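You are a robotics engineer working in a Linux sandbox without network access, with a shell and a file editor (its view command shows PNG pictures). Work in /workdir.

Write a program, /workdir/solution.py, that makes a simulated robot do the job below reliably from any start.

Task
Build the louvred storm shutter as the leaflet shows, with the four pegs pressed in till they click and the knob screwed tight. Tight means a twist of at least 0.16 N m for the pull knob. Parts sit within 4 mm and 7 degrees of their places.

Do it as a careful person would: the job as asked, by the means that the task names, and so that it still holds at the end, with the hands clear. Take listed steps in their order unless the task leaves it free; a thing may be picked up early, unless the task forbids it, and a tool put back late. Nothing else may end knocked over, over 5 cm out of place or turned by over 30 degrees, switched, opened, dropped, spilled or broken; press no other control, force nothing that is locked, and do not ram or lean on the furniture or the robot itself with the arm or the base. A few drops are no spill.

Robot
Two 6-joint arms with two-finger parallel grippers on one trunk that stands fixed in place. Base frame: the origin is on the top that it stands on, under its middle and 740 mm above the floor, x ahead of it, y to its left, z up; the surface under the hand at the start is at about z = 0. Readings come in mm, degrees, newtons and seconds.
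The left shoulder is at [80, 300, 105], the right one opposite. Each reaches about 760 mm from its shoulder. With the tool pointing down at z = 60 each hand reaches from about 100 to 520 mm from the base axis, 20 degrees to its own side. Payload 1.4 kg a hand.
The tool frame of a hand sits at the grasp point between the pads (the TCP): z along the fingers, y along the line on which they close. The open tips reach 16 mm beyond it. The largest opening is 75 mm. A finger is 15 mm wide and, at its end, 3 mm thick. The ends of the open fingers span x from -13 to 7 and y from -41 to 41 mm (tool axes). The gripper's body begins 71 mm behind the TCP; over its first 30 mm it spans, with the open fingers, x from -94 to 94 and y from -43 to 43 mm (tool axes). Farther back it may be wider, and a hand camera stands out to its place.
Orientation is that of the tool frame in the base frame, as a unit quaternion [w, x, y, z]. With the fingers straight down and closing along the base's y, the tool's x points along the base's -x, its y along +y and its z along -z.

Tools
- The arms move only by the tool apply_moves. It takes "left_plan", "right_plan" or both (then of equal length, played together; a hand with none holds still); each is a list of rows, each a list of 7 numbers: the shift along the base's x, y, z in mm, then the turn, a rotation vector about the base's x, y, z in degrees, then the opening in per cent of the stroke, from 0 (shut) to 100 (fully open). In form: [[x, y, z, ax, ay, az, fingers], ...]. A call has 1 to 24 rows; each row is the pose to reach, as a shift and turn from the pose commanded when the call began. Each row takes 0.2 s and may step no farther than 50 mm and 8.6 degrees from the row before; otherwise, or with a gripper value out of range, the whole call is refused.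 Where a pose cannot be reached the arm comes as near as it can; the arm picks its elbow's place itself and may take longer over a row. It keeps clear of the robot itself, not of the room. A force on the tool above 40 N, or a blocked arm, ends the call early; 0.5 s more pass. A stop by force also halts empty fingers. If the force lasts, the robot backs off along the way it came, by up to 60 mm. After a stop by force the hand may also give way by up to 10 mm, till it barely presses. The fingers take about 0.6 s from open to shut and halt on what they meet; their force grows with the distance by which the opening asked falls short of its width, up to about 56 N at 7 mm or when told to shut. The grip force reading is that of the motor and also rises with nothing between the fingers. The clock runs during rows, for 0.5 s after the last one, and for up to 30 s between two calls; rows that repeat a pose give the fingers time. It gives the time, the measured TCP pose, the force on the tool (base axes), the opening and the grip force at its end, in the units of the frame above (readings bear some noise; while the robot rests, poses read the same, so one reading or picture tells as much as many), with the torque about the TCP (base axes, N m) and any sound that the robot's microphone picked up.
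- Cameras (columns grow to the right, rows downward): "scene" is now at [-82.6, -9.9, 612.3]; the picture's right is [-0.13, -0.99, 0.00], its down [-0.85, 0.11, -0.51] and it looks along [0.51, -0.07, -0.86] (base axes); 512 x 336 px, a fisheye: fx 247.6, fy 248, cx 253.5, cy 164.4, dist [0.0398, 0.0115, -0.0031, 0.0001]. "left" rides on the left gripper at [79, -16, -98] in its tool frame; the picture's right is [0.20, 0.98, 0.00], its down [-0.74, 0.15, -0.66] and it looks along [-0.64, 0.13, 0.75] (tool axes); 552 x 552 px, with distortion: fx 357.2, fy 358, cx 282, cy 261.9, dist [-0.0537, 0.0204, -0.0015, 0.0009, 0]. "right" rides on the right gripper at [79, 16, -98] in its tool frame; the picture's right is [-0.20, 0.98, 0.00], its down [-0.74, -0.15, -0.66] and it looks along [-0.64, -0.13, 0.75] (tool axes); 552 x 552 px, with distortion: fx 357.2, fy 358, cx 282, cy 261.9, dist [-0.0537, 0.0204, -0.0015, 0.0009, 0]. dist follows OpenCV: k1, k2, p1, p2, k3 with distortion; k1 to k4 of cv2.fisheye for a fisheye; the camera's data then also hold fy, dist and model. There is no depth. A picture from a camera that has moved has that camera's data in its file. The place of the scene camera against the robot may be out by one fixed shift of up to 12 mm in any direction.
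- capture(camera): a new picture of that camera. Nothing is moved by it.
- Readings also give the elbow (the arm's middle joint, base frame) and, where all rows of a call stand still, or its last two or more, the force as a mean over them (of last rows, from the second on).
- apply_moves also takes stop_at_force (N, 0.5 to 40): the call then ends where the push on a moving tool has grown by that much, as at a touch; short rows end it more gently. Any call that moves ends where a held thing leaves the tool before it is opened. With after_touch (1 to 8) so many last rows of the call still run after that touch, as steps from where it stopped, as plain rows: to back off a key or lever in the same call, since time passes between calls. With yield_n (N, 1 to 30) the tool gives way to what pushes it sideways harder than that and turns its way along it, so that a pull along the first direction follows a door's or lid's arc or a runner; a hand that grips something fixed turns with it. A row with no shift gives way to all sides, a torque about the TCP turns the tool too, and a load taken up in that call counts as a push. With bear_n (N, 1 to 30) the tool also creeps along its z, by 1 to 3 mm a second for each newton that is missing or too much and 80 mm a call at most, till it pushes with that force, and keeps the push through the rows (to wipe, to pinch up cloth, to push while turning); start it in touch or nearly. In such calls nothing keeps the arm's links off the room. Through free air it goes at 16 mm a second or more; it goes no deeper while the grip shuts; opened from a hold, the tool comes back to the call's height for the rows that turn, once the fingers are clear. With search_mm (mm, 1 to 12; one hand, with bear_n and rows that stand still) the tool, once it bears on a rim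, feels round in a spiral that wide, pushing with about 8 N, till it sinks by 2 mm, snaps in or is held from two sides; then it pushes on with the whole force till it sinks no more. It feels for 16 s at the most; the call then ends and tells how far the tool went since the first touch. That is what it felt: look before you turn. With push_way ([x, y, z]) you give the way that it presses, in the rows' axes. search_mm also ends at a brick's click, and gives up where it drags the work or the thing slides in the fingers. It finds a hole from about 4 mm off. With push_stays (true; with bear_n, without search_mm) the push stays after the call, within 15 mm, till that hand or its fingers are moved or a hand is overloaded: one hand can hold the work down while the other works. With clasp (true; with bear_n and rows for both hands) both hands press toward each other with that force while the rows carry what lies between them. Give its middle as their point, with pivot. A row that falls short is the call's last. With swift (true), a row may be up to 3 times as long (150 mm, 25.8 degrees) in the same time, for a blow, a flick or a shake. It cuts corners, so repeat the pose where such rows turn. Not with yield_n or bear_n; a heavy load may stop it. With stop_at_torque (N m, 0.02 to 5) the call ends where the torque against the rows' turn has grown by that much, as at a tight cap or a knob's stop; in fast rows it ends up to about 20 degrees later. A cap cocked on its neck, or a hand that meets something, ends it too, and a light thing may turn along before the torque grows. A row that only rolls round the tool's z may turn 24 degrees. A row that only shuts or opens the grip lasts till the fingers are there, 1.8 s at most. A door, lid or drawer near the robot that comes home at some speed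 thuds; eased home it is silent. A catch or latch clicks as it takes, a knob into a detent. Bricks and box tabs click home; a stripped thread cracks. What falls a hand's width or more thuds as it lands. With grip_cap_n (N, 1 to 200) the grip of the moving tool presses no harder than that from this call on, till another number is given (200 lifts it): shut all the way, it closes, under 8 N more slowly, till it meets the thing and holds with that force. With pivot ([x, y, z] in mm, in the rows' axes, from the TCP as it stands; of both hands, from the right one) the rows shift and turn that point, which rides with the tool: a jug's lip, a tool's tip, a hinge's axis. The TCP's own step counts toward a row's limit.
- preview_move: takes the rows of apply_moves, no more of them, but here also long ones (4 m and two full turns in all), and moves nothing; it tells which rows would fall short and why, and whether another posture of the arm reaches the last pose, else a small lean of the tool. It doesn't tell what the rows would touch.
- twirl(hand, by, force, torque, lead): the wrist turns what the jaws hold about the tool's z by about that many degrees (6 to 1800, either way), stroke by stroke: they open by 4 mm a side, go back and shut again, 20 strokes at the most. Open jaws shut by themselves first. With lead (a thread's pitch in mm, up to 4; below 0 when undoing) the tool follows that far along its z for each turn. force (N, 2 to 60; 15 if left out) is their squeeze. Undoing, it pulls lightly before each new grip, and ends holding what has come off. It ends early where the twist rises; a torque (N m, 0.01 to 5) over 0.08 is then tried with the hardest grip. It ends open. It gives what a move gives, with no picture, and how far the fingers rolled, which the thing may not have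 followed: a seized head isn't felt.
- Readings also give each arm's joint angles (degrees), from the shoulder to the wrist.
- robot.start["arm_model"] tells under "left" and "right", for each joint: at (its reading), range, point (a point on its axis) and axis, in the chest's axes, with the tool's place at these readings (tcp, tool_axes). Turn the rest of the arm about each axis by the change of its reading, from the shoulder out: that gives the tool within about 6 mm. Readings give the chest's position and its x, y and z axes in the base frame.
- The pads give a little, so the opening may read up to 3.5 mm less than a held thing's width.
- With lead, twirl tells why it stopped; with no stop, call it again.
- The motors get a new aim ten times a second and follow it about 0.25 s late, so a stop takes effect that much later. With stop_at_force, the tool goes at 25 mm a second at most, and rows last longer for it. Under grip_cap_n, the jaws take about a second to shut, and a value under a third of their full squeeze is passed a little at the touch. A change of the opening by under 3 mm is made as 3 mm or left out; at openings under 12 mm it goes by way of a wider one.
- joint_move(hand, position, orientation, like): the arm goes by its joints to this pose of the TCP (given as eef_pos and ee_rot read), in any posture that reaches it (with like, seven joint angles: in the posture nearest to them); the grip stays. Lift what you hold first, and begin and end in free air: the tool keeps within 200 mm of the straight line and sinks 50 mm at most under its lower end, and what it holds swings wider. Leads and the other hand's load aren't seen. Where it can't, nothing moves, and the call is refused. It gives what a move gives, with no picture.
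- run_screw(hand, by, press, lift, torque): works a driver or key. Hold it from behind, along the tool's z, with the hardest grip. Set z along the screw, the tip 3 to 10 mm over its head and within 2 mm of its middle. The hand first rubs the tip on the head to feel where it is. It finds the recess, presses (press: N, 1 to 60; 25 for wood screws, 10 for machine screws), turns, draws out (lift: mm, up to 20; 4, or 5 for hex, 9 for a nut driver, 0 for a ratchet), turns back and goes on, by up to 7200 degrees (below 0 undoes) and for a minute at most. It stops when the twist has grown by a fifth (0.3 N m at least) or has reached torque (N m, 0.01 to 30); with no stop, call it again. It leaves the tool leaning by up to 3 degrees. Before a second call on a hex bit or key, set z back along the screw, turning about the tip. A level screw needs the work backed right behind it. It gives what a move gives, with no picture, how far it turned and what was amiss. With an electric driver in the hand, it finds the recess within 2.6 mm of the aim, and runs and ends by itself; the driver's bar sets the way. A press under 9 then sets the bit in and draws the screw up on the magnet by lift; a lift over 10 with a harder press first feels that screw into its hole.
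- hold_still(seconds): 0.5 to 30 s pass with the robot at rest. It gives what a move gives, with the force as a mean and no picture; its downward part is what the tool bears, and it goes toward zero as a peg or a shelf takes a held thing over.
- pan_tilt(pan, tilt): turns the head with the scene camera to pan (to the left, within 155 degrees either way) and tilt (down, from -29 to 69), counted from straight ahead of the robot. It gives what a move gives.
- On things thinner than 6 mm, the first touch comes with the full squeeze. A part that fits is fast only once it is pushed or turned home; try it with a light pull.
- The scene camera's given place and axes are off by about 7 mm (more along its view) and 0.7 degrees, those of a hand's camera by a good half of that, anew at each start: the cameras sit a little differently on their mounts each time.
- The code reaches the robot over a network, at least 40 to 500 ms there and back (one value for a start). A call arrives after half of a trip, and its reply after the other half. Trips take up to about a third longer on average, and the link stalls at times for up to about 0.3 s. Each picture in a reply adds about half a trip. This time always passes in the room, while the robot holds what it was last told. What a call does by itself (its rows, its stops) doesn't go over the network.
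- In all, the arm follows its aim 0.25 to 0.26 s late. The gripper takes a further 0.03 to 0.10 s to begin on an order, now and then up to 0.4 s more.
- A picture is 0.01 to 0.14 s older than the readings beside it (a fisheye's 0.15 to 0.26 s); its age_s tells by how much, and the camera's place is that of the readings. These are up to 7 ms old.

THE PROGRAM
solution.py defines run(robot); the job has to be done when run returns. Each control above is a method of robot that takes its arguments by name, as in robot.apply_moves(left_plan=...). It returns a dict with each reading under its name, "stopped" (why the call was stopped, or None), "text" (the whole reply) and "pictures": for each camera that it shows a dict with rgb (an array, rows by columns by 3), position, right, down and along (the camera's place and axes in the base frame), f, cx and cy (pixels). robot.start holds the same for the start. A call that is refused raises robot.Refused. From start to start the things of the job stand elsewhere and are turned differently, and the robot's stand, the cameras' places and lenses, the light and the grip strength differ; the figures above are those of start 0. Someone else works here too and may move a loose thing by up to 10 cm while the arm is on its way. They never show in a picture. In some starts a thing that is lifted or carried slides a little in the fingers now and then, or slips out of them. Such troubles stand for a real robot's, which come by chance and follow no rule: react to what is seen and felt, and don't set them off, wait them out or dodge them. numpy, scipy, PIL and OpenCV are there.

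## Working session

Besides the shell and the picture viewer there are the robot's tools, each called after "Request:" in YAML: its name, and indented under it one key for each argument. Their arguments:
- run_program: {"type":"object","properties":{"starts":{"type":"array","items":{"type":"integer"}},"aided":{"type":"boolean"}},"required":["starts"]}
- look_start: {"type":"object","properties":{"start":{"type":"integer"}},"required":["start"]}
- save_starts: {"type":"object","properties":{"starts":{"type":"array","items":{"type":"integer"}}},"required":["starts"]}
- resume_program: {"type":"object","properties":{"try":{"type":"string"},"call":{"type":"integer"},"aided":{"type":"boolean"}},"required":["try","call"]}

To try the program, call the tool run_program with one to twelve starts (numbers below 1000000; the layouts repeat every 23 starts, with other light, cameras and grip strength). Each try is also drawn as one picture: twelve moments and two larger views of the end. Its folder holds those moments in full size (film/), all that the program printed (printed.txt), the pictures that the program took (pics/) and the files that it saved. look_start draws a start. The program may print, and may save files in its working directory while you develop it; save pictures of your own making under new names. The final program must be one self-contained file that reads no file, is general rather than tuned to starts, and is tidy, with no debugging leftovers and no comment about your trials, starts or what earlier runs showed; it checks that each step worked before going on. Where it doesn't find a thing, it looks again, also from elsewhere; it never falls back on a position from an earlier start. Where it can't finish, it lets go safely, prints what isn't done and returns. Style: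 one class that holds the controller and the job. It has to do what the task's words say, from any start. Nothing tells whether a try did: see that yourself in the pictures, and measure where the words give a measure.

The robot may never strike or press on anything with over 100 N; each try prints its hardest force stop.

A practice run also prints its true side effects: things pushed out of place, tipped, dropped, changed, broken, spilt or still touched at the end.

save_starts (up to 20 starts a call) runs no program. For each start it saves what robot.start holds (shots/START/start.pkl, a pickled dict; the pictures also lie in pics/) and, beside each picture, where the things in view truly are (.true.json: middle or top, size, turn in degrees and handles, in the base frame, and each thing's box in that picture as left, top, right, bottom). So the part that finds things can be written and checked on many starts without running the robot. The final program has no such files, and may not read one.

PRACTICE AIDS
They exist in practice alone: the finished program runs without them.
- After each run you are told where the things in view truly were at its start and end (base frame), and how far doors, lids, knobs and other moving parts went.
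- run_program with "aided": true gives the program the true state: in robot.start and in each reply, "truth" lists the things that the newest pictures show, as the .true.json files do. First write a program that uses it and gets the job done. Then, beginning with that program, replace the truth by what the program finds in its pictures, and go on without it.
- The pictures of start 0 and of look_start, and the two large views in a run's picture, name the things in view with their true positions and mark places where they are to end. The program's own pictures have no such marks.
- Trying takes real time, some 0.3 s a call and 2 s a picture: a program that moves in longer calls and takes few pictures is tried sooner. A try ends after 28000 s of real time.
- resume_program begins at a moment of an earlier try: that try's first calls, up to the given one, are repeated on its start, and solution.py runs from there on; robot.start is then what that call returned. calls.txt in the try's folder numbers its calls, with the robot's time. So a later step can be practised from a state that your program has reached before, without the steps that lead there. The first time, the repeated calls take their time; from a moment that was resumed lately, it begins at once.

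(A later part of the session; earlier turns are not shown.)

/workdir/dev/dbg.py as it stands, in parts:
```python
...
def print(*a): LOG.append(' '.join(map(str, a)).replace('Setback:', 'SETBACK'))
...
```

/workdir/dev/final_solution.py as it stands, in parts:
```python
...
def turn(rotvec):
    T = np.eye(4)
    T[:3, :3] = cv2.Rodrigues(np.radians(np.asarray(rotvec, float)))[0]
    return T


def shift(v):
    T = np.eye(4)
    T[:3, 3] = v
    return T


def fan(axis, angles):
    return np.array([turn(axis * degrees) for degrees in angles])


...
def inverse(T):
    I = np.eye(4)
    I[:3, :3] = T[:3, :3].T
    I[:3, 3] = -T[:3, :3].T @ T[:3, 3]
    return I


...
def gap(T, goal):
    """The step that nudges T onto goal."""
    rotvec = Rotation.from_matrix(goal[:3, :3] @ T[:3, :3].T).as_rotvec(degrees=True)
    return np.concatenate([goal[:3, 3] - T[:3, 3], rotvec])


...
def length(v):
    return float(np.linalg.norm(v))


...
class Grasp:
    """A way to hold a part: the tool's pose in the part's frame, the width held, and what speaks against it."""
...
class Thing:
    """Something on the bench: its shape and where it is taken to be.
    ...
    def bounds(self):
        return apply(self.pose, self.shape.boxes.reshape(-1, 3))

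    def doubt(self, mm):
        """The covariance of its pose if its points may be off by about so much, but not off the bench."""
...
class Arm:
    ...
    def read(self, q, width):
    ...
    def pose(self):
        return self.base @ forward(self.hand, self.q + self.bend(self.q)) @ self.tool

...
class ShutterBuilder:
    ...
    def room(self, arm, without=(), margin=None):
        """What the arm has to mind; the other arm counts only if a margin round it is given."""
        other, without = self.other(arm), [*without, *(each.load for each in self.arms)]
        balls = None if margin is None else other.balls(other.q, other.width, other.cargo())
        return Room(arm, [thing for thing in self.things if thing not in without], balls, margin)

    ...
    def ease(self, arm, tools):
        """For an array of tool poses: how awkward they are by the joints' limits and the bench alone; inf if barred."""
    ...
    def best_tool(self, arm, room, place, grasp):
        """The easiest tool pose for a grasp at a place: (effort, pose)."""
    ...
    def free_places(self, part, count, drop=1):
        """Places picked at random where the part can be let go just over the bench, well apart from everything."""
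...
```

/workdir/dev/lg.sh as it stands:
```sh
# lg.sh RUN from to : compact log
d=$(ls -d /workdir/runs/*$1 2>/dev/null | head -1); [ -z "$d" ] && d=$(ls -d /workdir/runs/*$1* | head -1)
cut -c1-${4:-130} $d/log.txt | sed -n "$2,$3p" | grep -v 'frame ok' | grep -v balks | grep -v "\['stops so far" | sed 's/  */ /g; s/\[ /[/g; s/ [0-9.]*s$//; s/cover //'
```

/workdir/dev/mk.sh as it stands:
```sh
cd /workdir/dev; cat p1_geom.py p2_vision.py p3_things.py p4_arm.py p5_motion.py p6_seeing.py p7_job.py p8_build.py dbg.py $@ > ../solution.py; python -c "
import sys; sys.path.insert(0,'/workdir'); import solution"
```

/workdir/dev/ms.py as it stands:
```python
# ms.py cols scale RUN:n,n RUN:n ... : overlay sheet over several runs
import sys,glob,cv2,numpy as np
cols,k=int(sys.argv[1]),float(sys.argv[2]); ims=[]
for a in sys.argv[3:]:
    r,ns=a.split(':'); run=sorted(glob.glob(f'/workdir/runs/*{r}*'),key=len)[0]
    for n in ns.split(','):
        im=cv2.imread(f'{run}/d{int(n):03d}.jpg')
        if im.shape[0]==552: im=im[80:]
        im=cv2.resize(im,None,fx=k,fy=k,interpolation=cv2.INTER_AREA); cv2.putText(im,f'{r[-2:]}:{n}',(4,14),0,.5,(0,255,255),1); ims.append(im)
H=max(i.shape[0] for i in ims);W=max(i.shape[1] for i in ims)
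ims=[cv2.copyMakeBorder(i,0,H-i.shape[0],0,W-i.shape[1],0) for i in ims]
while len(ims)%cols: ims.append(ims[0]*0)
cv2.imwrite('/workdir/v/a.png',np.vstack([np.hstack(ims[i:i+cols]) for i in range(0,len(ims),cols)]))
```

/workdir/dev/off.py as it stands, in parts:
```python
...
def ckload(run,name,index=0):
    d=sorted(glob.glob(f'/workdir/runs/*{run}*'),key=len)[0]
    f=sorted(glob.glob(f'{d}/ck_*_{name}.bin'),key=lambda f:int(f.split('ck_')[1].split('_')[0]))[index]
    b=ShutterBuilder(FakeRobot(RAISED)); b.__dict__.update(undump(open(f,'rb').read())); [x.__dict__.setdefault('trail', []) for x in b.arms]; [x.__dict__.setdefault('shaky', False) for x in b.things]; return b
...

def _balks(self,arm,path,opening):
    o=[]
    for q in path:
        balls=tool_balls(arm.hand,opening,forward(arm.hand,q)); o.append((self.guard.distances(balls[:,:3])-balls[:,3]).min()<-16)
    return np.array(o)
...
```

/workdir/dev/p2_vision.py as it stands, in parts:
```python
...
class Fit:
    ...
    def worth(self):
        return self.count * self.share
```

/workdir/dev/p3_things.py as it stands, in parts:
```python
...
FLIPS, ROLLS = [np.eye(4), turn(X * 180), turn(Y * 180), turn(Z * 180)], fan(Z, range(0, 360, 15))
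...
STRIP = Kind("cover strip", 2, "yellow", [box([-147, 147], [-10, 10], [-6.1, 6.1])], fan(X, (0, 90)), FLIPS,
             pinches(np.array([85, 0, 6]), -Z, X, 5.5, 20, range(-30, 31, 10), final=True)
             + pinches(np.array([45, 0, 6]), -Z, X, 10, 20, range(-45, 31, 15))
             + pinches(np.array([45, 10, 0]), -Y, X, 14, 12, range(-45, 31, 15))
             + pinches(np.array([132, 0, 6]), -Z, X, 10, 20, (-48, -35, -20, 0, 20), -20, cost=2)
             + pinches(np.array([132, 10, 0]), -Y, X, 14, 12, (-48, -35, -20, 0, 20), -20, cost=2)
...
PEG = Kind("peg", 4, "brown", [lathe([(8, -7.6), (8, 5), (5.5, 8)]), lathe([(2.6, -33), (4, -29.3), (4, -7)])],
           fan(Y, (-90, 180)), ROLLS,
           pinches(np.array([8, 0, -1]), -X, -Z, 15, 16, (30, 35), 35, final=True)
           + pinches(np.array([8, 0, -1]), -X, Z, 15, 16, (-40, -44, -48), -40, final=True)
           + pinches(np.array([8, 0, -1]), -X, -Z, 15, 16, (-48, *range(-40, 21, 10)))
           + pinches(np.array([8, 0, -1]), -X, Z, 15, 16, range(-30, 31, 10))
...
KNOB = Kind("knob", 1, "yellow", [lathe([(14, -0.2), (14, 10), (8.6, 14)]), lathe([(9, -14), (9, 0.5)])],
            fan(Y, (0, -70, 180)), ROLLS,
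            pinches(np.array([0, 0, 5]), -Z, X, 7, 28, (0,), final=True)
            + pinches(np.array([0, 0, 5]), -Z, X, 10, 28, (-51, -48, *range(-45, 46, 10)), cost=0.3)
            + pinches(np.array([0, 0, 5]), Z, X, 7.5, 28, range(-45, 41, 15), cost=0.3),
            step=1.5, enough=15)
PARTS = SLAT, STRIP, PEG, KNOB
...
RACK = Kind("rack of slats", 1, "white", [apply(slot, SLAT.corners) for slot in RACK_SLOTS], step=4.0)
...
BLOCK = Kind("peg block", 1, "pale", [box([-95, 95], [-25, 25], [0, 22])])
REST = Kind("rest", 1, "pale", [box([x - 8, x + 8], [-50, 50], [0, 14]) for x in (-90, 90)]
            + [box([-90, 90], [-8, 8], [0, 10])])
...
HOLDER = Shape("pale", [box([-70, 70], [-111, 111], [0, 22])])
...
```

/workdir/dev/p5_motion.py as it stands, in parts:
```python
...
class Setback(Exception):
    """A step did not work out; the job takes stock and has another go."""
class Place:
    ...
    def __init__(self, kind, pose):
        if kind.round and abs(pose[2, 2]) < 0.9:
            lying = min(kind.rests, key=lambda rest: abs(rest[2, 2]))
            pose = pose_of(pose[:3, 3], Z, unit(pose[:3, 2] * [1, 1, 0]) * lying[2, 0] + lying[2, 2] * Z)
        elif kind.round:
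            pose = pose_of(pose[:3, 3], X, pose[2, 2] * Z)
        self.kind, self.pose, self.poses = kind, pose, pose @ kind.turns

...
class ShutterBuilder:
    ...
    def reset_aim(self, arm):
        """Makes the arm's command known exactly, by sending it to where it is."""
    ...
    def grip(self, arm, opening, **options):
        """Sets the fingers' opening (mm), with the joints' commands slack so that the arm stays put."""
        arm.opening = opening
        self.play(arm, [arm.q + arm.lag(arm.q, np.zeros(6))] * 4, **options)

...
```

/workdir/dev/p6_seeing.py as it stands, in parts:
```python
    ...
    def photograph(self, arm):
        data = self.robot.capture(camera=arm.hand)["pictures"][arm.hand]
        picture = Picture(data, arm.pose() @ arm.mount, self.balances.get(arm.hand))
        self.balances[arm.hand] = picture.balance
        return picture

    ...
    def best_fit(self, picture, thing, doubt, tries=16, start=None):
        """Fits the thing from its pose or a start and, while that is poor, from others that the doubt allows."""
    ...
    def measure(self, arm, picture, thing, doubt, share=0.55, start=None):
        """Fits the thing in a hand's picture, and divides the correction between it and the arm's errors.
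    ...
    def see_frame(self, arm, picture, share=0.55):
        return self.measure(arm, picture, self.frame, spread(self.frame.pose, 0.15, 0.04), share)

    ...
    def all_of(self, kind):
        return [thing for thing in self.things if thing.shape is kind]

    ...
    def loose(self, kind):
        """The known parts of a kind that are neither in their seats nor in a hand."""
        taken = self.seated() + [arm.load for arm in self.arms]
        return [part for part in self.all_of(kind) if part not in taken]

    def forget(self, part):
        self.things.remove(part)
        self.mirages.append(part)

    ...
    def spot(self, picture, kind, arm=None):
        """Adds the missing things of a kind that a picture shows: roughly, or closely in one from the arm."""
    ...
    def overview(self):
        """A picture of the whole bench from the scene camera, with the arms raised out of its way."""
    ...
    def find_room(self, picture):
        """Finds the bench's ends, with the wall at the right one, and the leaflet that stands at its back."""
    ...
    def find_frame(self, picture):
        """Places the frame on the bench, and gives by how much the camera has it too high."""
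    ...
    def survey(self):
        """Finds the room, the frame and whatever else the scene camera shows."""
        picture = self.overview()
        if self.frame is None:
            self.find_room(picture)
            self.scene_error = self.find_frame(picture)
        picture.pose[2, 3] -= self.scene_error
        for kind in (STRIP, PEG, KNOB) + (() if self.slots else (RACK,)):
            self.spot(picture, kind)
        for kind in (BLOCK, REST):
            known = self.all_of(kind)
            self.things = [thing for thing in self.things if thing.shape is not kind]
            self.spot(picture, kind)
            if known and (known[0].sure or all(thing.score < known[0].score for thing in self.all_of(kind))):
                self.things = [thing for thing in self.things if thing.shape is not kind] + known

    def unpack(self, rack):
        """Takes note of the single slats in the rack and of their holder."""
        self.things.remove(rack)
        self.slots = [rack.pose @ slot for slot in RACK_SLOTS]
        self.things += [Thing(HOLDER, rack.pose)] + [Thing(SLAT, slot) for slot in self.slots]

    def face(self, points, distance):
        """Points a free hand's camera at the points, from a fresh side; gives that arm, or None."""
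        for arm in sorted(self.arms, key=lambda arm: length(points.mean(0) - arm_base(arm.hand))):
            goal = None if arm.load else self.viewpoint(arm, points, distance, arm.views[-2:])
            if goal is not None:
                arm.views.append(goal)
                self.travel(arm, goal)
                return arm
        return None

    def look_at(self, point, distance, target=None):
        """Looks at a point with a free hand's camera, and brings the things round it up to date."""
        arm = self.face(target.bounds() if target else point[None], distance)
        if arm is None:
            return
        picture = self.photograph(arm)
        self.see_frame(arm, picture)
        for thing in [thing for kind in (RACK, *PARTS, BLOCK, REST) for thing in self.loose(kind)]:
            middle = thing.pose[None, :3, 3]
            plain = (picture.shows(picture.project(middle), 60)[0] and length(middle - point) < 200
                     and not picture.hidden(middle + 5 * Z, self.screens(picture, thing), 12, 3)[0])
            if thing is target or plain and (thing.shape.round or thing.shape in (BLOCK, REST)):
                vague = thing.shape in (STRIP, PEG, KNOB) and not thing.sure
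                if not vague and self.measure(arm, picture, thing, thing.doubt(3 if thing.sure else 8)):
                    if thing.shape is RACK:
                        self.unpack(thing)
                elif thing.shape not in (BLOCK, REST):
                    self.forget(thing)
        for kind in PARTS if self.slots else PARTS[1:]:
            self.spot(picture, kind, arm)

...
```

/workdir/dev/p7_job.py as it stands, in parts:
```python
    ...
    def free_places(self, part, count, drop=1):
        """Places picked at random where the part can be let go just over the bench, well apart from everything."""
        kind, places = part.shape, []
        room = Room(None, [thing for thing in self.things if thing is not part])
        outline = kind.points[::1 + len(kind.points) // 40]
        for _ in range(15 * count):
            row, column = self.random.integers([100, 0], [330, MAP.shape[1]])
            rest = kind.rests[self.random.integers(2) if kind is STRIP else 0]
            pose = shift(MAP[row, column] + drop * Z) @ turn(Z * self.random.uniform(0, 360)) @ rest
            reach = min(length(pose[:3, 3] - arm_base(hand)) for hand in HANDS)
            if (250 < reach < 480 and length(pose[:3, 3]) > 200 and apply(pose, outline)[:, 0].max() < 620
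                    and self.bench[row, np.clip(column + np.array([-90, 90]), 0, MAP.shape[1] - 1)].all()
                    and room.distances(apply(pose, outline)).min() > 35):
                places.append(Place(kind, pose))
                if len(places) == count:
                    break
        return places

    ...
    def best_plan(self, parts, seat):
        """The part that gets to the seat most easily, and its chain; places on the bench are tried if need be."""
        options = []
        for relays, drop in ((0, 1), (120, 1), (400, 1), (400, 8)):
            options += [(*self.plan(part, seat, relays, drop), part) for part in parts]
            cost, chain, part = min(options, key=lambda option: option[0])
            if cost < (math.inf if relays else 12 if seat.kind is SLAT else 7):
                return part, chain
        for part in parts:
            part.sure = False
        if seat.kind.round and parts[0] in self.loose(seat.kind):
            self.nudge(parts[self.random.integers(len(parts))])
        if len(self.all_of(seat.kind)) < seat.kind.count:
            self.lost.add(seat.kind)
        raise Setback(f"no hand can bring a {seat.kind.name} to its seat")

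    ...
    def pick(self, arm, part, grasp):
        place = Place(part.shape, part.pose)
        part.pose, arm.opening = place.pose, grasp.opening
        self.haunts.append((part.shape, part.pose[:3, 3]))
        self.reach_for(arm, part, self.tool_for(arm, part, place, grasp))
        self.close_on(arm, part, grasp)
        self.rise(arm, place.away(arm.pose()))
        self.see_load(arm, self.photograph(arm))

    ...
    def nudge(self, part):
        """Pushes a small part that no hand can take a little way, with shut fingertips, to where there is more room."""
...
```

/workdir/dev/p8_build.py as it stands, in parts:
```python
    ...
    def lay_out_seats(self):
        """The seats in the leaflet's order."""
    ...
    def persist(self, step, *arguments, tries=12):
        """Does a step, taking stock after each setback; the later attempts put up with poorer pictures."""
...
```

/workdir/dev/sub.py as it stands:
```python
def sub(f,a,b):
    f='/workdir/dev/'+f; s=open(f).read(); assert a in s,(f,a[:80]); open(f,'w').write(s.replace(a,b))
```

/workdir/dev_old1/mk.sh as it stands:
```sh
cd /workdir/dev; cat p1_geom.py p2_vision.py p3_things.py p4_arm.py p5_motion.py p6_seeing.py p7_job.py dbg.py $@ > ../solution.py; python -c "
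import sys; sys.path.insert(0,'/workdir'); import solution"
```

View /workdir/v/a.png

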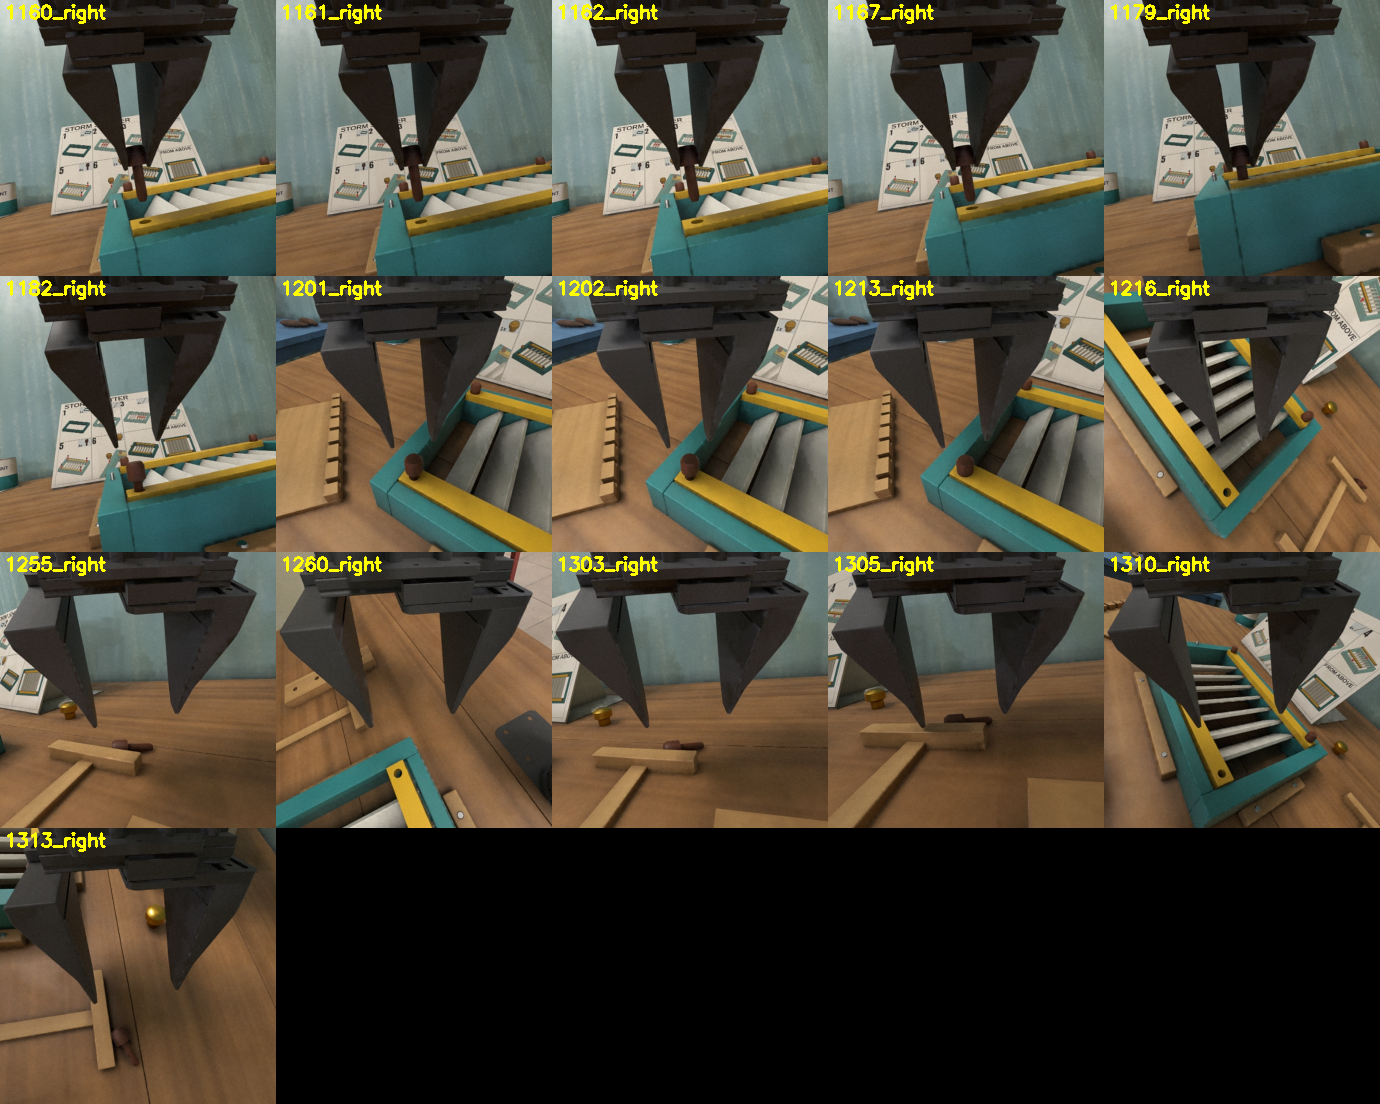

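```bash
cd /workdir/dev; cat > e.py <<'EOF'
from sub import sub
sub('p3_things.py','''            fan(Y, (0, -70, 180)), ROLLS,''','''            fan(Y, (0, -90, -70, 180)), ROLLS,''')
sub('p5_motion.py','''            lying = min(kind.rests, key=lambda rest: abs(rest[2, 2]))
''','''            lying = min(kind.rests, key=lambda rest: abs(rest[2, 2] - pose[2, 2]) + (abs(rest[2, 2]) > 0.9))
''')
sub('p7_job.py','''        outline = kind.points[::1 + len(kind.points) // 40]
''','''        outline = kind.points[::1 + len(kind.points) // 40]
        turned = kind is STRIP or kind is KNOB and part.pose[2, 2] < -0.5
''')
sub('p7_job.py','''            rest = kind.rests[self.random.integers(2) if kind is STRIP else 0]
''','''            rest = kind.rests[self.random.integers(2) if turned else 0]
''')
sub('p7_job.py','''        self.haunts.append((part.shape, part.pose[:3, 3]))
        self.reach_for''','''        self.haunts.append((part.shape, part.pose[:3, 3]))
        if part.shape.round and sum(length(spot - part.pose[:3, 3]) < 15 for _, spot in self.haunts) % 4 == 0:
            self.nudge(part)
            raise Setback(f"the {part.shape.name} cannot be taken where it lies")
        self.reach_for''')
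sub('p6_seeing.py','''            if known and (known[0].sure or all(thing.score < known[0].score for thing in self.all_of(kind))):
                self.things = [thing for thing in self.things if thing.shape is not kind] + known
''','''            if known and (known[0].sure or all(thing.score < known[0].score for thing in self.all_of(kind))):
                self.things = [thing for thing in self.things if thing.shape is not kind] + known
        for fixture in self.all_of(BLOCK) + self.all_of(REST) if self.seats else ():
            self.see_fixture(fixture)

    def see_fixture(self, known):
        """Places the block or the rest closely, as parts may lie right beside it."""
        arm = self.face(known.bounds(), 290)
        if arm is None:
            return
        picture = self.photograph(arm)
        self.see_frame(arm, picture)
        self.things.remove(known)
        self.spot(picture, known.shape)
        best = max([known, *self.all_of(known.shape)], key=lambda each: self.best_fit(picture, each, each.doubt(8)).worth())
        self.things = [thing for thing in self.things if thing.shape is not known.shape]
        self.things.append(best if self.measure(arm, picture, best, best.doubt(8), 0.45) else known)
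''')
sub('p6_seeing.py','''        for thing in [thing for kind in (RACK, *PARTS, BLOCK, REST) for thing in self.loose(kind)]:''','''        for thing in [thing for kind in (RACK, *PARTS) for thing in self.loose(kind)]:''')
sub('p6_seeing.py','''            if thing is target or plain and (thing.shape.round or thing.shape in (BLOCK, REST)):
                vague = thing.shape in (STRIP, PEG, KNOB) and not thing.sure
                if not vague and self.measure(arm, picture, thing, thing.doubt(3 if thing.sure else 8)):
                    if thing.shape is RACK:
                        self.unpack(thing)
                elif thing.shape not in (BLOCK, REST):
                    self.forget(thing)
''','''            if thing is target or plain and thing.shape.round:
                vague = thing.shape in (STRIP, PEG, KNOB) and not thing.sure
                if vague or not self.measure(arm, picture, thing, thing.doubt(3 if thing.sure else 8)):
                    self.forget(thing)
                elif thing.shape is RACK:
                    self.unpack(thing)
''')
EOF
python e.py
cat > x24.py <<'EOF'
class Dev(Dev):
    def build(s):
        for arm in s.arms: s.reset_aim(arm)
        for arm in s.arms: s.grip(arm, 40)
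        picture = s.overview(); s.find_room(picture); s.scene_error = s.find_frame(picture); s.lay_out_seats()
        s.slots = [np.eye(4)]
        s.things += [Thing(HOLDER, shift(HOLD[:2] + [0]) @ turn(Z * (HOLD[2] + 90)))]
        for seat in s.seats[:DONE]:
            seat.part = Thing(seat.kind, seat.home); seat.part.sure = seat.part.real = seat.done = True; s.things.append(seat.part)
        for arm in s.arms: s.persist(s.calibrate, arm)
        s.survey()
        for seat in s.seats:
            if not seat.done: s.persist(s.fill, seat, tries=8); break
EOF
echo "DONE=13; HOLD=[386,297,-65]" > xa.py; sh mk.sh x24.py xa.py
```

```text
(no output)
```

Request:
resume_program:
  try: "053_start137"
  call: 1477

```text
start 137: the program ran to its end; ended at 2431 s after 276 calls; force stops 0; side effects: shutter knob is still touched; picture: runs/054_start137/film.png
truly, at the start (base frame, mm): louvre slat middle [347.0, 382.0, 29.0], turned -65.0 degrees; louvre slat middle [360.0, 354.0, 29.0], turned -65.0 degrees; louvre slat middle [373.0, 325.0, 29.0], turned -65.0 degrees; louvre slat middle [386.0, 297.0, 29.0], turned -65.0 degrees; louvre slat middle [399.0, 269.0, 29.0], turned -65.0 degrees; louvre slat middle [412.0, 241.0, 29.0], turned -65.0 degrees; louvre slat middle [425.0, 213.0, 29.0], turned -65.0 degrees; cover strip middle [298.0, -281.0, 18.0], turned 173.0 degrees; cover strip middle [338.0, -362.0, 20.0], turned 0.0 degrees; shutter peg middle [424.0, -569.0, 8.0], turned -175.0 degrees; shutter peg middle [555.0, -390.0, 8.0], turned -141.0 degrees; pull knob middle [614.0, -411.0, 14.0], turned -43.0 degrees; slat holder middle [386.0, 297.0, 11.0], turned -65.0 degrees; peg block middle [293.0, -445.0, 11.0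], turned -90.0 degrees; bead rest middle [338.0, -335.0, 7.0], turned -90.0 degrees; shutter frame middle [313.0, -60.0, 30.0], turned -90.0 degrees
truly, at the end (base frame, mm): louvre slat middle [313.0, -162.0, 23.0], turned -90.0 degrees; louvre slat middle [311.0, -128.0, 23.0], turned -90.0 degrees; louvre slat middle [311.0, -94.0, 23.0], turned -90.0 degrees; louvre slat middle [312.0, -60.0, 23.0], turned -90.0 degrees; louvre slat middle [312.0, -26.0, 23.0], turned -90.0 degrees; louvre slat middle [312.0, 8.0, 23.0], turned -90.0 degrees; louvre slat middle [312.0, 42.0, 23.0], turned -90.0 degrees; cover strip middle [223.0, -60.0, 48.0], turned -90.0 degrees; cover strip middle [402.0, -61.0, 48.0], turned 90.0 degrees; shutter peg middle [401.0, 76.0, 48.0], turned -116.0 degrees; shutter peg middle [223.0, 76.0, 48.0], turned -23.0 degrees; shutter peg middle [401.0, -196.0, 48.0], turned -111.0 degrees; pull knob middle [467.0, -262.0, 107.0], turned 5.0 degrees; bead rest middle [338.0, -336.0, 7.0], turned -90.0 degrees; peg block middle [293.0, -445.0, 11.0], turned -90.0 degrees; shutter frame middle [312.0, -60.0, 30.0], turned -90.0 degrees
ing a knob to its seat

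END t 2431.2
```

```bash
cd /workdir/dev; sh lg.sh 054_start137 1 200 150 | cut -c1-150
```

```text
 #2 l frame NO n234 0.50/0.5 x17 d [1.8 -23.7 17.9 -2.5 -1.2 0.6]
 #3 l frame NO n223 0.55/0.5 x17 d [-0.9 -22.9 8.1 -2.1 -1.1 0.7]
 #4 l frame NO n355 0.58/0.5 x17 d [-10.9 -31.9 10.6 -4.6 -0.9 0.5]
 #5 l frame NO n134 0.40/0.4 x17 d [-14.8 -26.5 13.5 -3.8 0.2 -0.2]
 #6 l frame NO n302 0.42/0.5 x16 d [-11.6 -33.5 19.2 -4.5 -0.3 0.7]
 #7 l frame NO n235 0.51/0.6 x17 d [-2.1 -14.4 16.9 -1.5 -1.1 0.5]
 #8 l frame NO n252 0.50/0.6 x17 d [-4.6 -15.7 15.9 -1.7 -1.2 0.4]
SETBACK the left camera does not make out the frame.
 #9 l frame NO n232 0.53/0.6 x17 d [1.5 -19.2 16.2 -2.1 -0.6 0.4]
 #10 l frame NO n202 0.57/0.6 x17 d [-0.6 -17.1 4.5 -1.9 0.4 0.5]
 #11 l frame NO n294 0.51/0.6 x17 d [-10.2 -30.9 12.3 -4.3 -0.8 0.7]
 #12 l frame NO n133 0.37/0.3 x17 d [-7.1 -26.1 17. -3.3 -1.1 -0.1]
 #13 l frame NO n319 0.47/0.5 x17 d [1.3 -22.1 19.4 -2.2 -1.7 0.4]
 #14 l frame NO n282 0.63/0.5 x17 d [2.6 -21.5 8.1 -1.9 -1.9 0.5]
 #15 l frame NO n268 0.52/0.6 x17 d [-3.5 -15.3 16.3 -1.6 -1.3 0.5]
SETBACK the left camera does not make out the frame.
 #16 l frame NO n232 0.55/0.7 x17 d [1.1 -19.2 15.7 -2.1 -0.5 0.3]
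 #17 l frame NO n214 0.56/0.6 x17 d [-0.3 -17.4 4.8 -1.9 0.4 0.4]
 #18 l frame NO n302 0.55/0.5 x17 d [-10.7 -30.9 12.6 -4.4 -0.8 0.6]
 #19 l frame NO n133 0.37/0.3 x17 d [-7.7 -26.4 16.8 -3.3 -1. -0.1]
 #20 l frame NO n325 0.48/0.6 x17 d [1.6 -21.7 18.9 -2.2 -1.5 0.6]
 #21 l frame NO n286 0.59/0.6 x17 d [2.5 -20.7 7.6 -1.9 -1.6 0.6]
 #22 l frame NO n262 0.50/0.6 x17 d [-3.4 -15. 15.9 -1.5 -1.5 0.6]
SETBACK the left camera does not make out the frame.
 #23 l frame NO n234 0.55/0.7 x17 d [0.5 -18.9 15.2 -2.1 -0.4 0.4]
 #24 l frame NO n212 0.57/0.6 x17 d [-1. -16.9 4.3 -1.8 0.5 0.4]
 #25 l frame NO n309 0.55/0.5 x17 d [-10.1 -31.1 13.3 -4.5 -0.9 0.7]
 #26 l frame NO n124 0.32/0.3 x17 d [-4.7 -23. 21.7 -3.2 -1.5 -0.3]
 #27 l frame NO n329 0.49/0.6 x17 d [2.3 -21.9 19.4 -2.2 -1.6 0.6]
 #28 l frame NO n287 0.60/0.6 x17 d [2.5 -20.8 7.7 -1.9 -1.5 0.6]
 #29 l frame NO n254 0.48/0.6 x17 d [-3.6 -14.7 16.5 -1.7 -1.3 0.5]
SETBACK the left camera does not make out the frame.
 #30 l frame NO n232 0.54/0.7 x17 d [0.6 -19. 15.4 -2. -0.5 0.4]
 #34 r frame NO n338 0.71/0.7 x16 d [-3.4 3.8 8.5 2.7 1.1 -3.1]
 #35 r frame NO n264 0.71/0.6 x17 d [-3.9 3.6 4.7 2. 1. -4. ]
 #36 r frame NO n307 0.73/0.7 x17 d [-13.5 2.3 -3.6 3.5 1.3 -3.7]
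 #37 r frame NO n232 0.71/0.6 x17 d [-13.7 -1.9 -5.7 3.5 2. -2.8]
 #38 r frame NO n380 0.63/0.6 x16 d [-4.6 1.8 8.8 2.5 1.2 -2.6]
 #39 r frame NO n163 0.55/0.3 x16 d [-12.3 2.6 -6.8 3.5 2.4 -2.7]
 #40 r frame NO n200 0.69/0.7 x17 d [-5.9 4.4 4.7 3.3 1. -3.5]
SETBACK the right camera does not make out the frame.
 #42 r frame NO n257 0.65/0.6 x7 d [-6.2 4.4 -4. 1.1 0.1 -0.1]
 #46 r frame NO n0 0.00/0.0 x3 d [0. 0. 0. 0. 0. 0.]
 #46 r peg block ok n149 1.00/1.0 x1 d [-0.3 -0.8 4.6 -0.6 -0.4 -1.2]
 #47 r rest ok n262 0.78/0.7 x7 d [0.4 1.1 -0.8 0.1 0. 0.1]
 survey [('?', [629.0, -5.0]), ('frame', [317.0, -53.0]), ('strip', [406.0, -53.0]), ('cover strip', [227.0, -53.0]), ('peg', [406.0, 83.0]), (
knob t2242 call176
 look_at [308. 206. 14.] knob
 forget knob [308. 206. 14.]
 #48 l knob ok n60 1.00/1.0 x1 d [-0. -0.2 -0.6 0.1 -0.5 -1.7]
 plan @[292. 216.]>R13>@[210. -566.]>R1>@[306. 186.]>L0>@[317. 106.] t2254
 #49 r knob ok n108 0.68/0.8 x6 d [1.3 -2.5 -1.5 0.6 -1. -1.9]
 #50 r knob ok n106 0.68/0.8 x4 d [-0.2 0.5 0.4 0. 0.1 0.2]
 #51 r knob* ok n82 0.76/0.8 x4 d [-0. 0. 1.4 -0.6 0.7 0. ]
SETBACK no hand can bring a knob to its seat.
knob t2286 call205
SETBACK no hand can bring a knob to its seat.
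knob t2286 call205
SETBACK no hand can bring a knob to its seat.
 forget knob [519. -213. 17.]
knob t2305 call211
 look_at [519. -213. 10.] None
 #52 r knob ok n40 0.82/1.0 x1 d [-0.6 -0.4 -0.1 1.4 -1.1 0.3]
 #53 r knob ok n134 0.96/1.0 x1 d [-1.1 0.2 -0.4 -1.1 0.8 -1.6]
 forget knob [519. -259. 14.]
SETBACK no hand can bring a knob to its seat.
knob t2351 call226
 look_at [519. -259. 10.] None
 #54 r knob ok n53 0.98/1.0 x1 d [-0.7 0.4 0.1 -0.4 -0.6 -0.7]
 plan @[523. -270.]>R13>@[146. -576.]>R1>@[292. 190.]>L0>@[317. 106.] t2358
 #55 r knob ok n107 0.69/0.8 x5 d [-0.2 0.2 -0.3 0.2 -1.1 0.5]
 #56 r knob ok n102 0.68/0.8 x3 d [-0.7 0.1 -0.5 -0. 0.3 -0. ]
 #57 r knob* ok n88 0.82/0.9 x1 d [-0.5 -0.2 0.9 -0. 0.6 0. ]
SETBACK no hand can bring a knob to its seat.
knob t2387 call252
SETBACK no hand can bring a knob to its seat.
 forget knob [490. -240. 16.]
knob t2397 call257
 look_at [490. -240. 10.] None
 #58 r knob ok n99 0.85/0.9 x1 d [0.7 0.8 -0.1 0.4 -0.6 -2. ]
 plan @[489. -239.]>R13>@[126. -566.]>R3>@[286. 186.]>L0>@[317. 106.] t2404
 #59 r knob ok n117 0.73/0.7 x5 d [1.1 0.2 0.2 0.3 -0.3 -0.5]
 #60 r knob ok n123 0.77/0.8 x3 d [-0. 0.6 0.4 -0.1 0.2 0. ]
 #61 r knob* ok n82 0.79/0.8 x4 d [-0.4 -0.7 0.7 -0.1 0.1 0. ]
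SETBACK no hand can bring a knob to its seat.
knob t2431 call276
SETBACK no hand can bring a knob to its seat.
self.candidates(seat.kind), seat)
 ~~~~~~~~~~~~~~^^^^^^^^^^^^^^^^^^^^^^^^^^^^^^^^^^^^^^^^^^^^^^^^^^^^^^^^^^^^^^^
 File "solution.py", line 2381, in best_plan
 t0 = time.process_time(); part, chain = super().best_plan(parts, seat)
 ~~~~~~~~~~~~~~~~~^^^^^^^^^^^^^
 File "solution.py", line 1691, in best_plan
 raise Setback(f"no hand can bring a {seat.kind.name} to its seat")
<run_path>.SETBACK no hand can bring a knob to its seat

END t 2431.2
```

```bash
cd /workdir/dev; sed -i 's/^def _balks(self,arm,path,opening):/def _balks(self,arm,path,opening,alone=False):/' off.py; cat > t59.py <<'EOF'
exec(open('off.py').read())
b=ckload('054_start137','knob',1); arm=[a for a in b.arms if a.load][0]; part=arm.load
print(part.pose, gap(arm.grasp.pose,inverse(arm.hold)), arm.hold)
g=Grasp(inverse(arm.hold),28)
for drop in (1,8,14):
    P=b.free_places(part,200,drop); room=b.room(arm,[part])
    for up in (0,1):
        Q=[p for p in P if (p.pose[2,2]>.9)==up]
        tools=[p.poses@g.pose for p in Q]
        print(drop,up,len(Q),'usable',sum(((t[:,2,2]<0)&(np.abs(t[:,2,1])<.13)).any() for t in tools),'ease',sum(np.isfinite(b.ease(arm,t[(t[:,2,2]<0)&(np.abs(t[:,2,1])<.13)])).any() for t in tools),'effort',sum(b.best_tool(arm,room,p,g)[0]<np.inf for p in Q))
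EOF
python t59.py; python ms.py 4 0.7 054_start137:49,50,51,52,53,54,57,58
```

```text
[[ -0.73  -0.69  -0.01 277.59]
 [ -0.68   0.73  -0.05 191.08]
 [  0.04  -0.03  -1.    97.4 ]
 [  0.     0.     0.     1.  ]] [-1.15 -0.01  0.12  0.06 -0.11  0.02] [[ 0.71 -0.    0.71 -1.75]
 [-0.    1.    0.    0.01]
 [-0.71 -0.    0.71  5.62]
 [ 0.    0.    0.    1.  ]]
1 0 75 usable 75 ease 0 effort 0
1 1 88 usable 0 ease 0 effort 0
8 0 80 usable 80 ease 0 effort 0
8 1 76 usable 0 ease 0 effort 0
14 0 72 usable 72 ease 6 effort 4
14 1 95 usable 0 ease 0 effort 0
```

View /workdir/v/a.png

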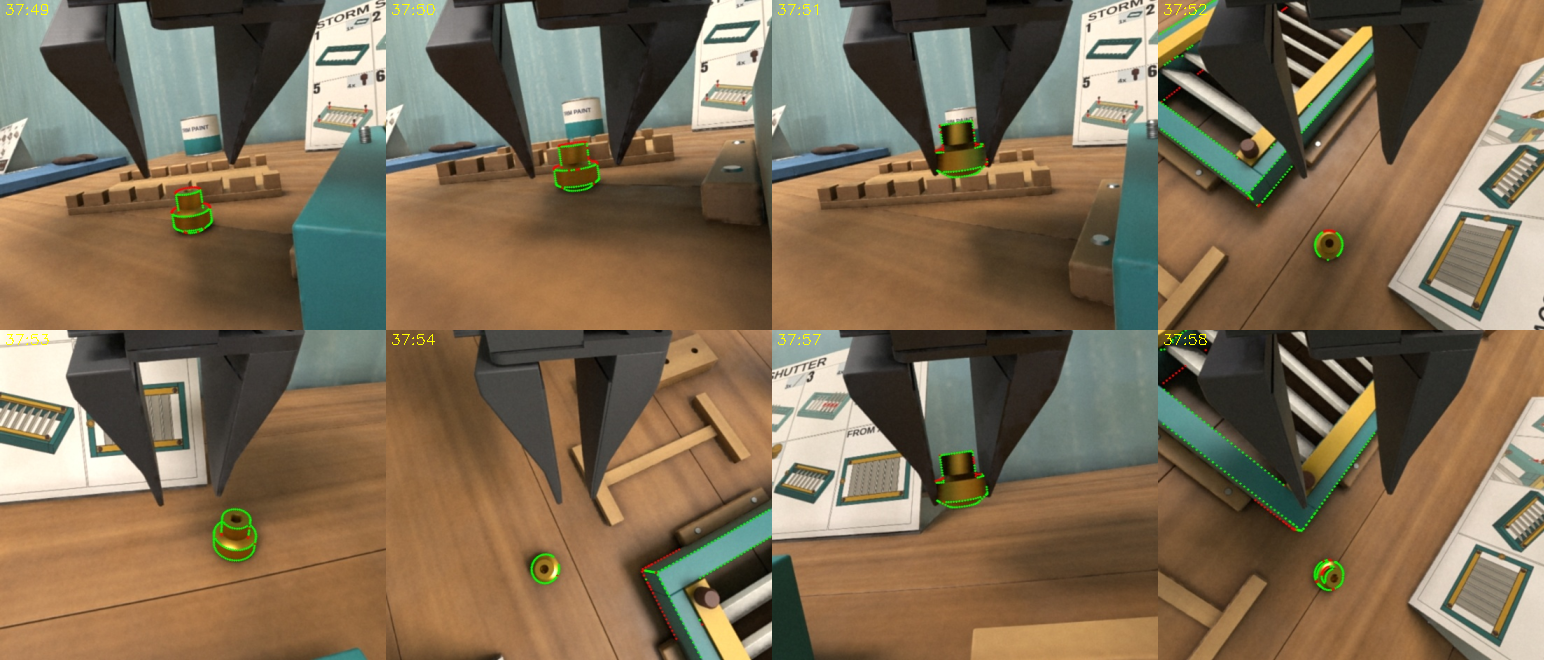

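```bash
cd /workdir/dev; cat > e.py <<'EOF'
from sub import sub
sub('p3_things.py','''Z, X, 7.5, 28, range(-45, 41, 15), cost=0.3)''','''Z, X, 7.5, 28, (-48, *range(-45, 41, 15)), cost=0.3)''')
sub('p7_job.py','''((0, 1), (120, 1), (400, 1), (400, 8))''','''((0, 1), (120, 1), (400, 1), (400, 8), (400, 15))''')
EOF
python e.py; sed -i 's/s.grip(arm, 40)/s.grip(arm, 75)/' x24.py; sh mk.sh x24.py xa.py
```

```text
(no output)
```

Request:
resume_program:
  try: "053_start137"
  call: 1477

```text
start 137: the program ran to its end; ended at 2778 s after 447 calls; force stops 0; side effects: none; picture: runs/055_start137/film.png
truly, at the start (base frame, mm): louvre slat middle [347.0, 382.0, 29.0], turned -65.0 degrees; louvre slat middle [360.0, 354.0, 29.0], turned -65.0 degrees; louvre slat middle [373.0, 325.0, 29.0], turned -65.0 degrees; louvre slat middle [386.0, 297.0, 29.0], turned -65.0 degrees; louvre slat middle [399.0, 269.0, 29.0], turned -65.0 degrees; louvre slat middle [412.0, 241.0, 29.0], turned -65.0 degrees; louvre slat middle [425.0, 213.0, 29.0], turned -65.0 degrees; cover strip middle [298.0, -281.0, 18.0], turned 173.0 degrees; cover strip middle [338.0, -362.0, 20.0], turned 0.0 degrees; shutter peg middle [424.0, -569.0, 8.0], turned -175.0 degrees; shutter peg middle [555.0, -390.0, 8.0], turned -141.0 degrees; pull knob middle [614.0, -411.0, 14.0], turned -43.0 degrees; slat holder middle [386.0, 297.0, 11.0], turned -65.0 degrees; peg block middle [293.0, -445.0, 11.0], turned -90.0 degrees; bead rest middle [338.0, -335.0, 7.0], turned -90.0 degrees; shutter frame middle [313.0, -60.0, 30.0], turned -90.0 degrees
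truly, at the end (base frame, mm): louvre slat middle [314.0, -162.0, 23.0], turned -90.0 degrees; louvre slat middle [312.0, -128.0, 23.0], turned -90.0 degrees; louvre slat middle [312.0, -94.0, 23.0], turned -90.0 degrees; louvre slat middle [313.0, -60.0, 23.0], turned -90.0 degrees; louvre slat middle [312.0, -26.0, 23.0], turned -90.0 degrees; louvre slat middle [312.0, 8.0, 23.0], turned -90.0 degrees; louvre slat middle [312.0, 42.0, 23.0], turned -90.0 degrees; cover strip middle [224.0, -61.0, 48.0], turned -90.0 degrees; cover strip middle [402.0, -61.0, 48.0], turned 90.0 degrees; shutter peg middle [402.0, 76.0, 48.0], turned -116.0 degrees; shutter peg middle [225.0, 76.0, 48.0], turned -23.0 degrees; shutter peg middle [402.0, -196.0, 48.0], turned -111.0 degrees; pull knob middle [314.0, 99.0, 64.0], turned 11.0 degrees; shutter frame middle [313.0, -60.0, 30.0], turned -90.0 degrees; bead rest middle [338.0, -336.0, 7.0], turned -90.0 degrees; slat holder middle [386.0, 296.0, 11.0], turned -65.0 degrees
tud.
knob t2647 call397
END t 2777.8
```

```bash
cd /workdir/dev; sh lg.sh 055_start137 1 200 150 | cut -c1-150 | grep -v "frame NO\|twist"
```

```text
SETBACK the left camera does not make out the frame.
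SETBACK the left camera does not make out the frame.
SETBACK the left camera does not make out the frame.
SETBACK the left camera does not make out the frame.
SETBACK the right camera does not make out the frame.
 #47 r peg block ok n131 1.00/1.0 x1 d [-1.4 0.7 4.5 -0.5 -0.4 -1.3]
 #48 r rest ok n279 0.83/0.7 x1 d [0.6 0.8 -0.7 0.1 -0. 0.2]
 survey [('?', [629.0, -5.0]), ('frame', [316.0, -53.0]), ('strip', [406.0, -53.0]), ('cover strip', [227.0, -53.0]), ('peg', [406.0, 83.0]), (
knob t2276 call185
 look_at [308. 206. 14.] knob
 forget knob [308. 206. 14.]
 #49 l knob ok n59 0.98/1.0 x1 d [0.9 1. -0. -0.3 -0.3 -2.5]
 plan @[293. 215.]>R14>@[130. -558.]>R3>@[292. 184.]>L0>@[317. 106.] t2286
 #50 r knob ok n118 0.74/0.8 x6 d [0.4 -1.4 -2. 0.1 -0.1 -1.6]
 #51 r knob ok n121 0.79/0.8 x4 d [0.7 0.4 0.5 -0.2 -0. -0.1]
 #52 r knob* ok n78 0.75/0.8 x4 d [-0.6 -0.6 1.7 -0.3 0.6 0. ]
 plan @[280. 195.]>Rh>@[176. -576.]>R3>@[294. 188.]>L0>@[317. 106.] t2314
 #53 r knob* ok n92 0.90/0.9 x1 d [-0.1 -0. 0.2 -0.2 0.4 -0.2]
 #54 r knob ok n146 0.94/0.9 x1 d [-1.3 2.9 -0.6 1.1 0.2 -0.6]
 plan @[171. -574.]>R1>@[268. 188.]>L0>@[317. 106.] t2336
 #55 r knob ok n103 0.88/0.9 x1 d [-0.6 1. -0.6 0.9 0.7 -0.1]
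 #56 r knob ok n108 0.96/1.0 x1 d [-0.6 -0.5 -0.3 -0.5 0.9 -0.1]
 #57 r knob* ok n86 0.91/0.9 x1 d [0.6 0.3 0.2 0.4 -0.8 -0.1]
 plan @[187. -565.]>Rh>@[288. 200.]>L0>@[317. 106.] t2357
 #58 r knob* NO n61 0.64/0.7 x4 d [-0. -0.1 -0. 0. -0. -0. ]
 #58 r knob* NO n62 0.65/0.7 x14 d [-0.1 -0.1 -0. 0. -0.1 -0. ]
 #58 r knob* ok n61 0.64/0.7 x4 d [-0. -0.1 -0. 0. -0. -0. ]
 #59 r knob ok n101 0.86/0.8 x1 d [1.9 1.5 0.7 -0.4 0.4 0.5]
 plan @[284. 201.]>L0>@[317. 106.] t2376
 #60 l knob ok n93 1.00/1.0 x1 d [-0.9 -1.1 0.2 0.2 0.3 0.4]
 #61 l knob ok n94 1.00/1.0 x1 d [0.1 -0.3 0.3 -0.3 -0.4 0.1]
 #62 l knob* ok n58 0.83/0.7 x1 d [-0. 0. 0.7 0.2 -0. -0. ]
 plan @[282. 201.]>Lh>@[317. 106.] t2395
 #63 l knob* ok n66 0.93/1.0 x1 d [0.1 -0.1 -0.2 0.2 -0. -0. ]
 miss 9.3 [-0.27 -1.42 -9.16 0.02 0.04 -0.68]
 #64 l knob* ok n65 0.92/1.0 x1 d [-0.1 0.2 0.4 -0.2 0. 0. ]
 miss 1.9 [1.41 -0.99 -0.34 -0.09 -0.25 -0.22]
 #65 l knob* ok n65 0.92/1.0 x1 d [-0. 0. 0.1 -0.1 0. 0. ]
 miss 11.6 [1.53 -1.07 -11.43 -0. -0.26 -0.23]
 #66 l knob* ok n64 0.90/1.0 x1 d [0.1 -0.1 -0.1 -0. 0. -0. ]
 miss 2.3 [-0.74 1.24 1.76 0.12 -0.03 0.26]
 #67 l knob* ok n66 0.93/1.0 x1 d [0. -0.1 -0.1 0.1 -0.1 -0. ]
 miss 1.1 [0.78 0.54 0.38 -0.07 -0.07 0.28]
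 lowered [-1.29 1.65 4.53 0.36 0.15 -0.14]
 #68 l knob* ok n65 0.92/1.0 x1 d [0. 0.1 0.1 0.1 0. -0. ]
 on stud [-1.65 1.73 8.47 0.39 0.14 -0.09]
 lowered [-0.31 0.14 2.3 0.07 0.08 -0.17]
 #69 l knob* ok n65 0.92/1.0 x1 d [-0. -0. 0. -0. -0.1 -0. ]
 on stud [-0.16 0.18 5.62 0.04 -0.04 -0.15]
 #70 l knob ok n71 0.76/1.0 x4 d [-0.4 0.3 0.3 -0.1 -0. -0. ]
 seated [-0.31 0.28 5.8 -0.07 0.01 0. ]
 #71 l knob ok n77 0.81/0.9 x1 d [0. -0.3 -0.7 0.2 -0. 0. ]
 #72 l knob ok n83 0.85/0.9 x1 d [0.2 -0.1 -0.5 0. 0. -0. ]
 #73 l knob ok n74 0.76/0.8 x2 d [0.1 -0.1 -0.5 0. -0. -0. ]
 #74 l knob ok n79 0.81/0.9 x1 d [0.2 -0. -0.6 0. 0. -0. ]
 #75 l knob ok n80 0.82/0.9 x1 d [0.1 0. -0.7 -0. 0. -0. ]
 #76 l knob ok n78 0.81/0.9 x1 d [0.2 -0. -0.5 -0.1 0. -0. ]
 #77 l knob NO n38 0.39/0.7 x2 d [0.1 -0.1 -0.1 0. -0. -0. ]
SETBACK the knob is not to be made out on its stud.
knob t2647 call397
 #78 l knob ok n60 1.00/1.0 x1 d [0.3 0.3 0. -0.3 0.3 0.1]
 seated [0.48 0.18 2.34 -0.15 0.35 0. ]
 #79 l knob ok n75 0.78/0.8 x2 d [0.3 -0.1 -1.1 0.1 0.1 -0. ]
 #80 l knob ok n80 0.82/0.9 x1 d [0.9 -0.3 -0. 0. 0. -0. ]
 #81 l knob ok n79 0.82/0.9 x1 d [-0.7 -0.1 -0.7 -0. -0.2 -0. ]
 #82 l knob ok n79 0.81/0.9 x1 d [-0.5 0.1 -0.3 0.1 -0.2 -0. ]
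 #83 l knob ok n80 0.82/0.9 x1 d [-0.2 0.1 -0.1 0. -0.1 -0. ]
END t 2777.8
```

```bash
cd /workdir/dev; python ms.py 4 0.75 055_start137:2,4,35,47,48,53,54,77; echo "DONE=12; HOLD=[198,75,-129]" > xa.py; sh mk.sh x24.py xa.py
```

```text
(no output)
```

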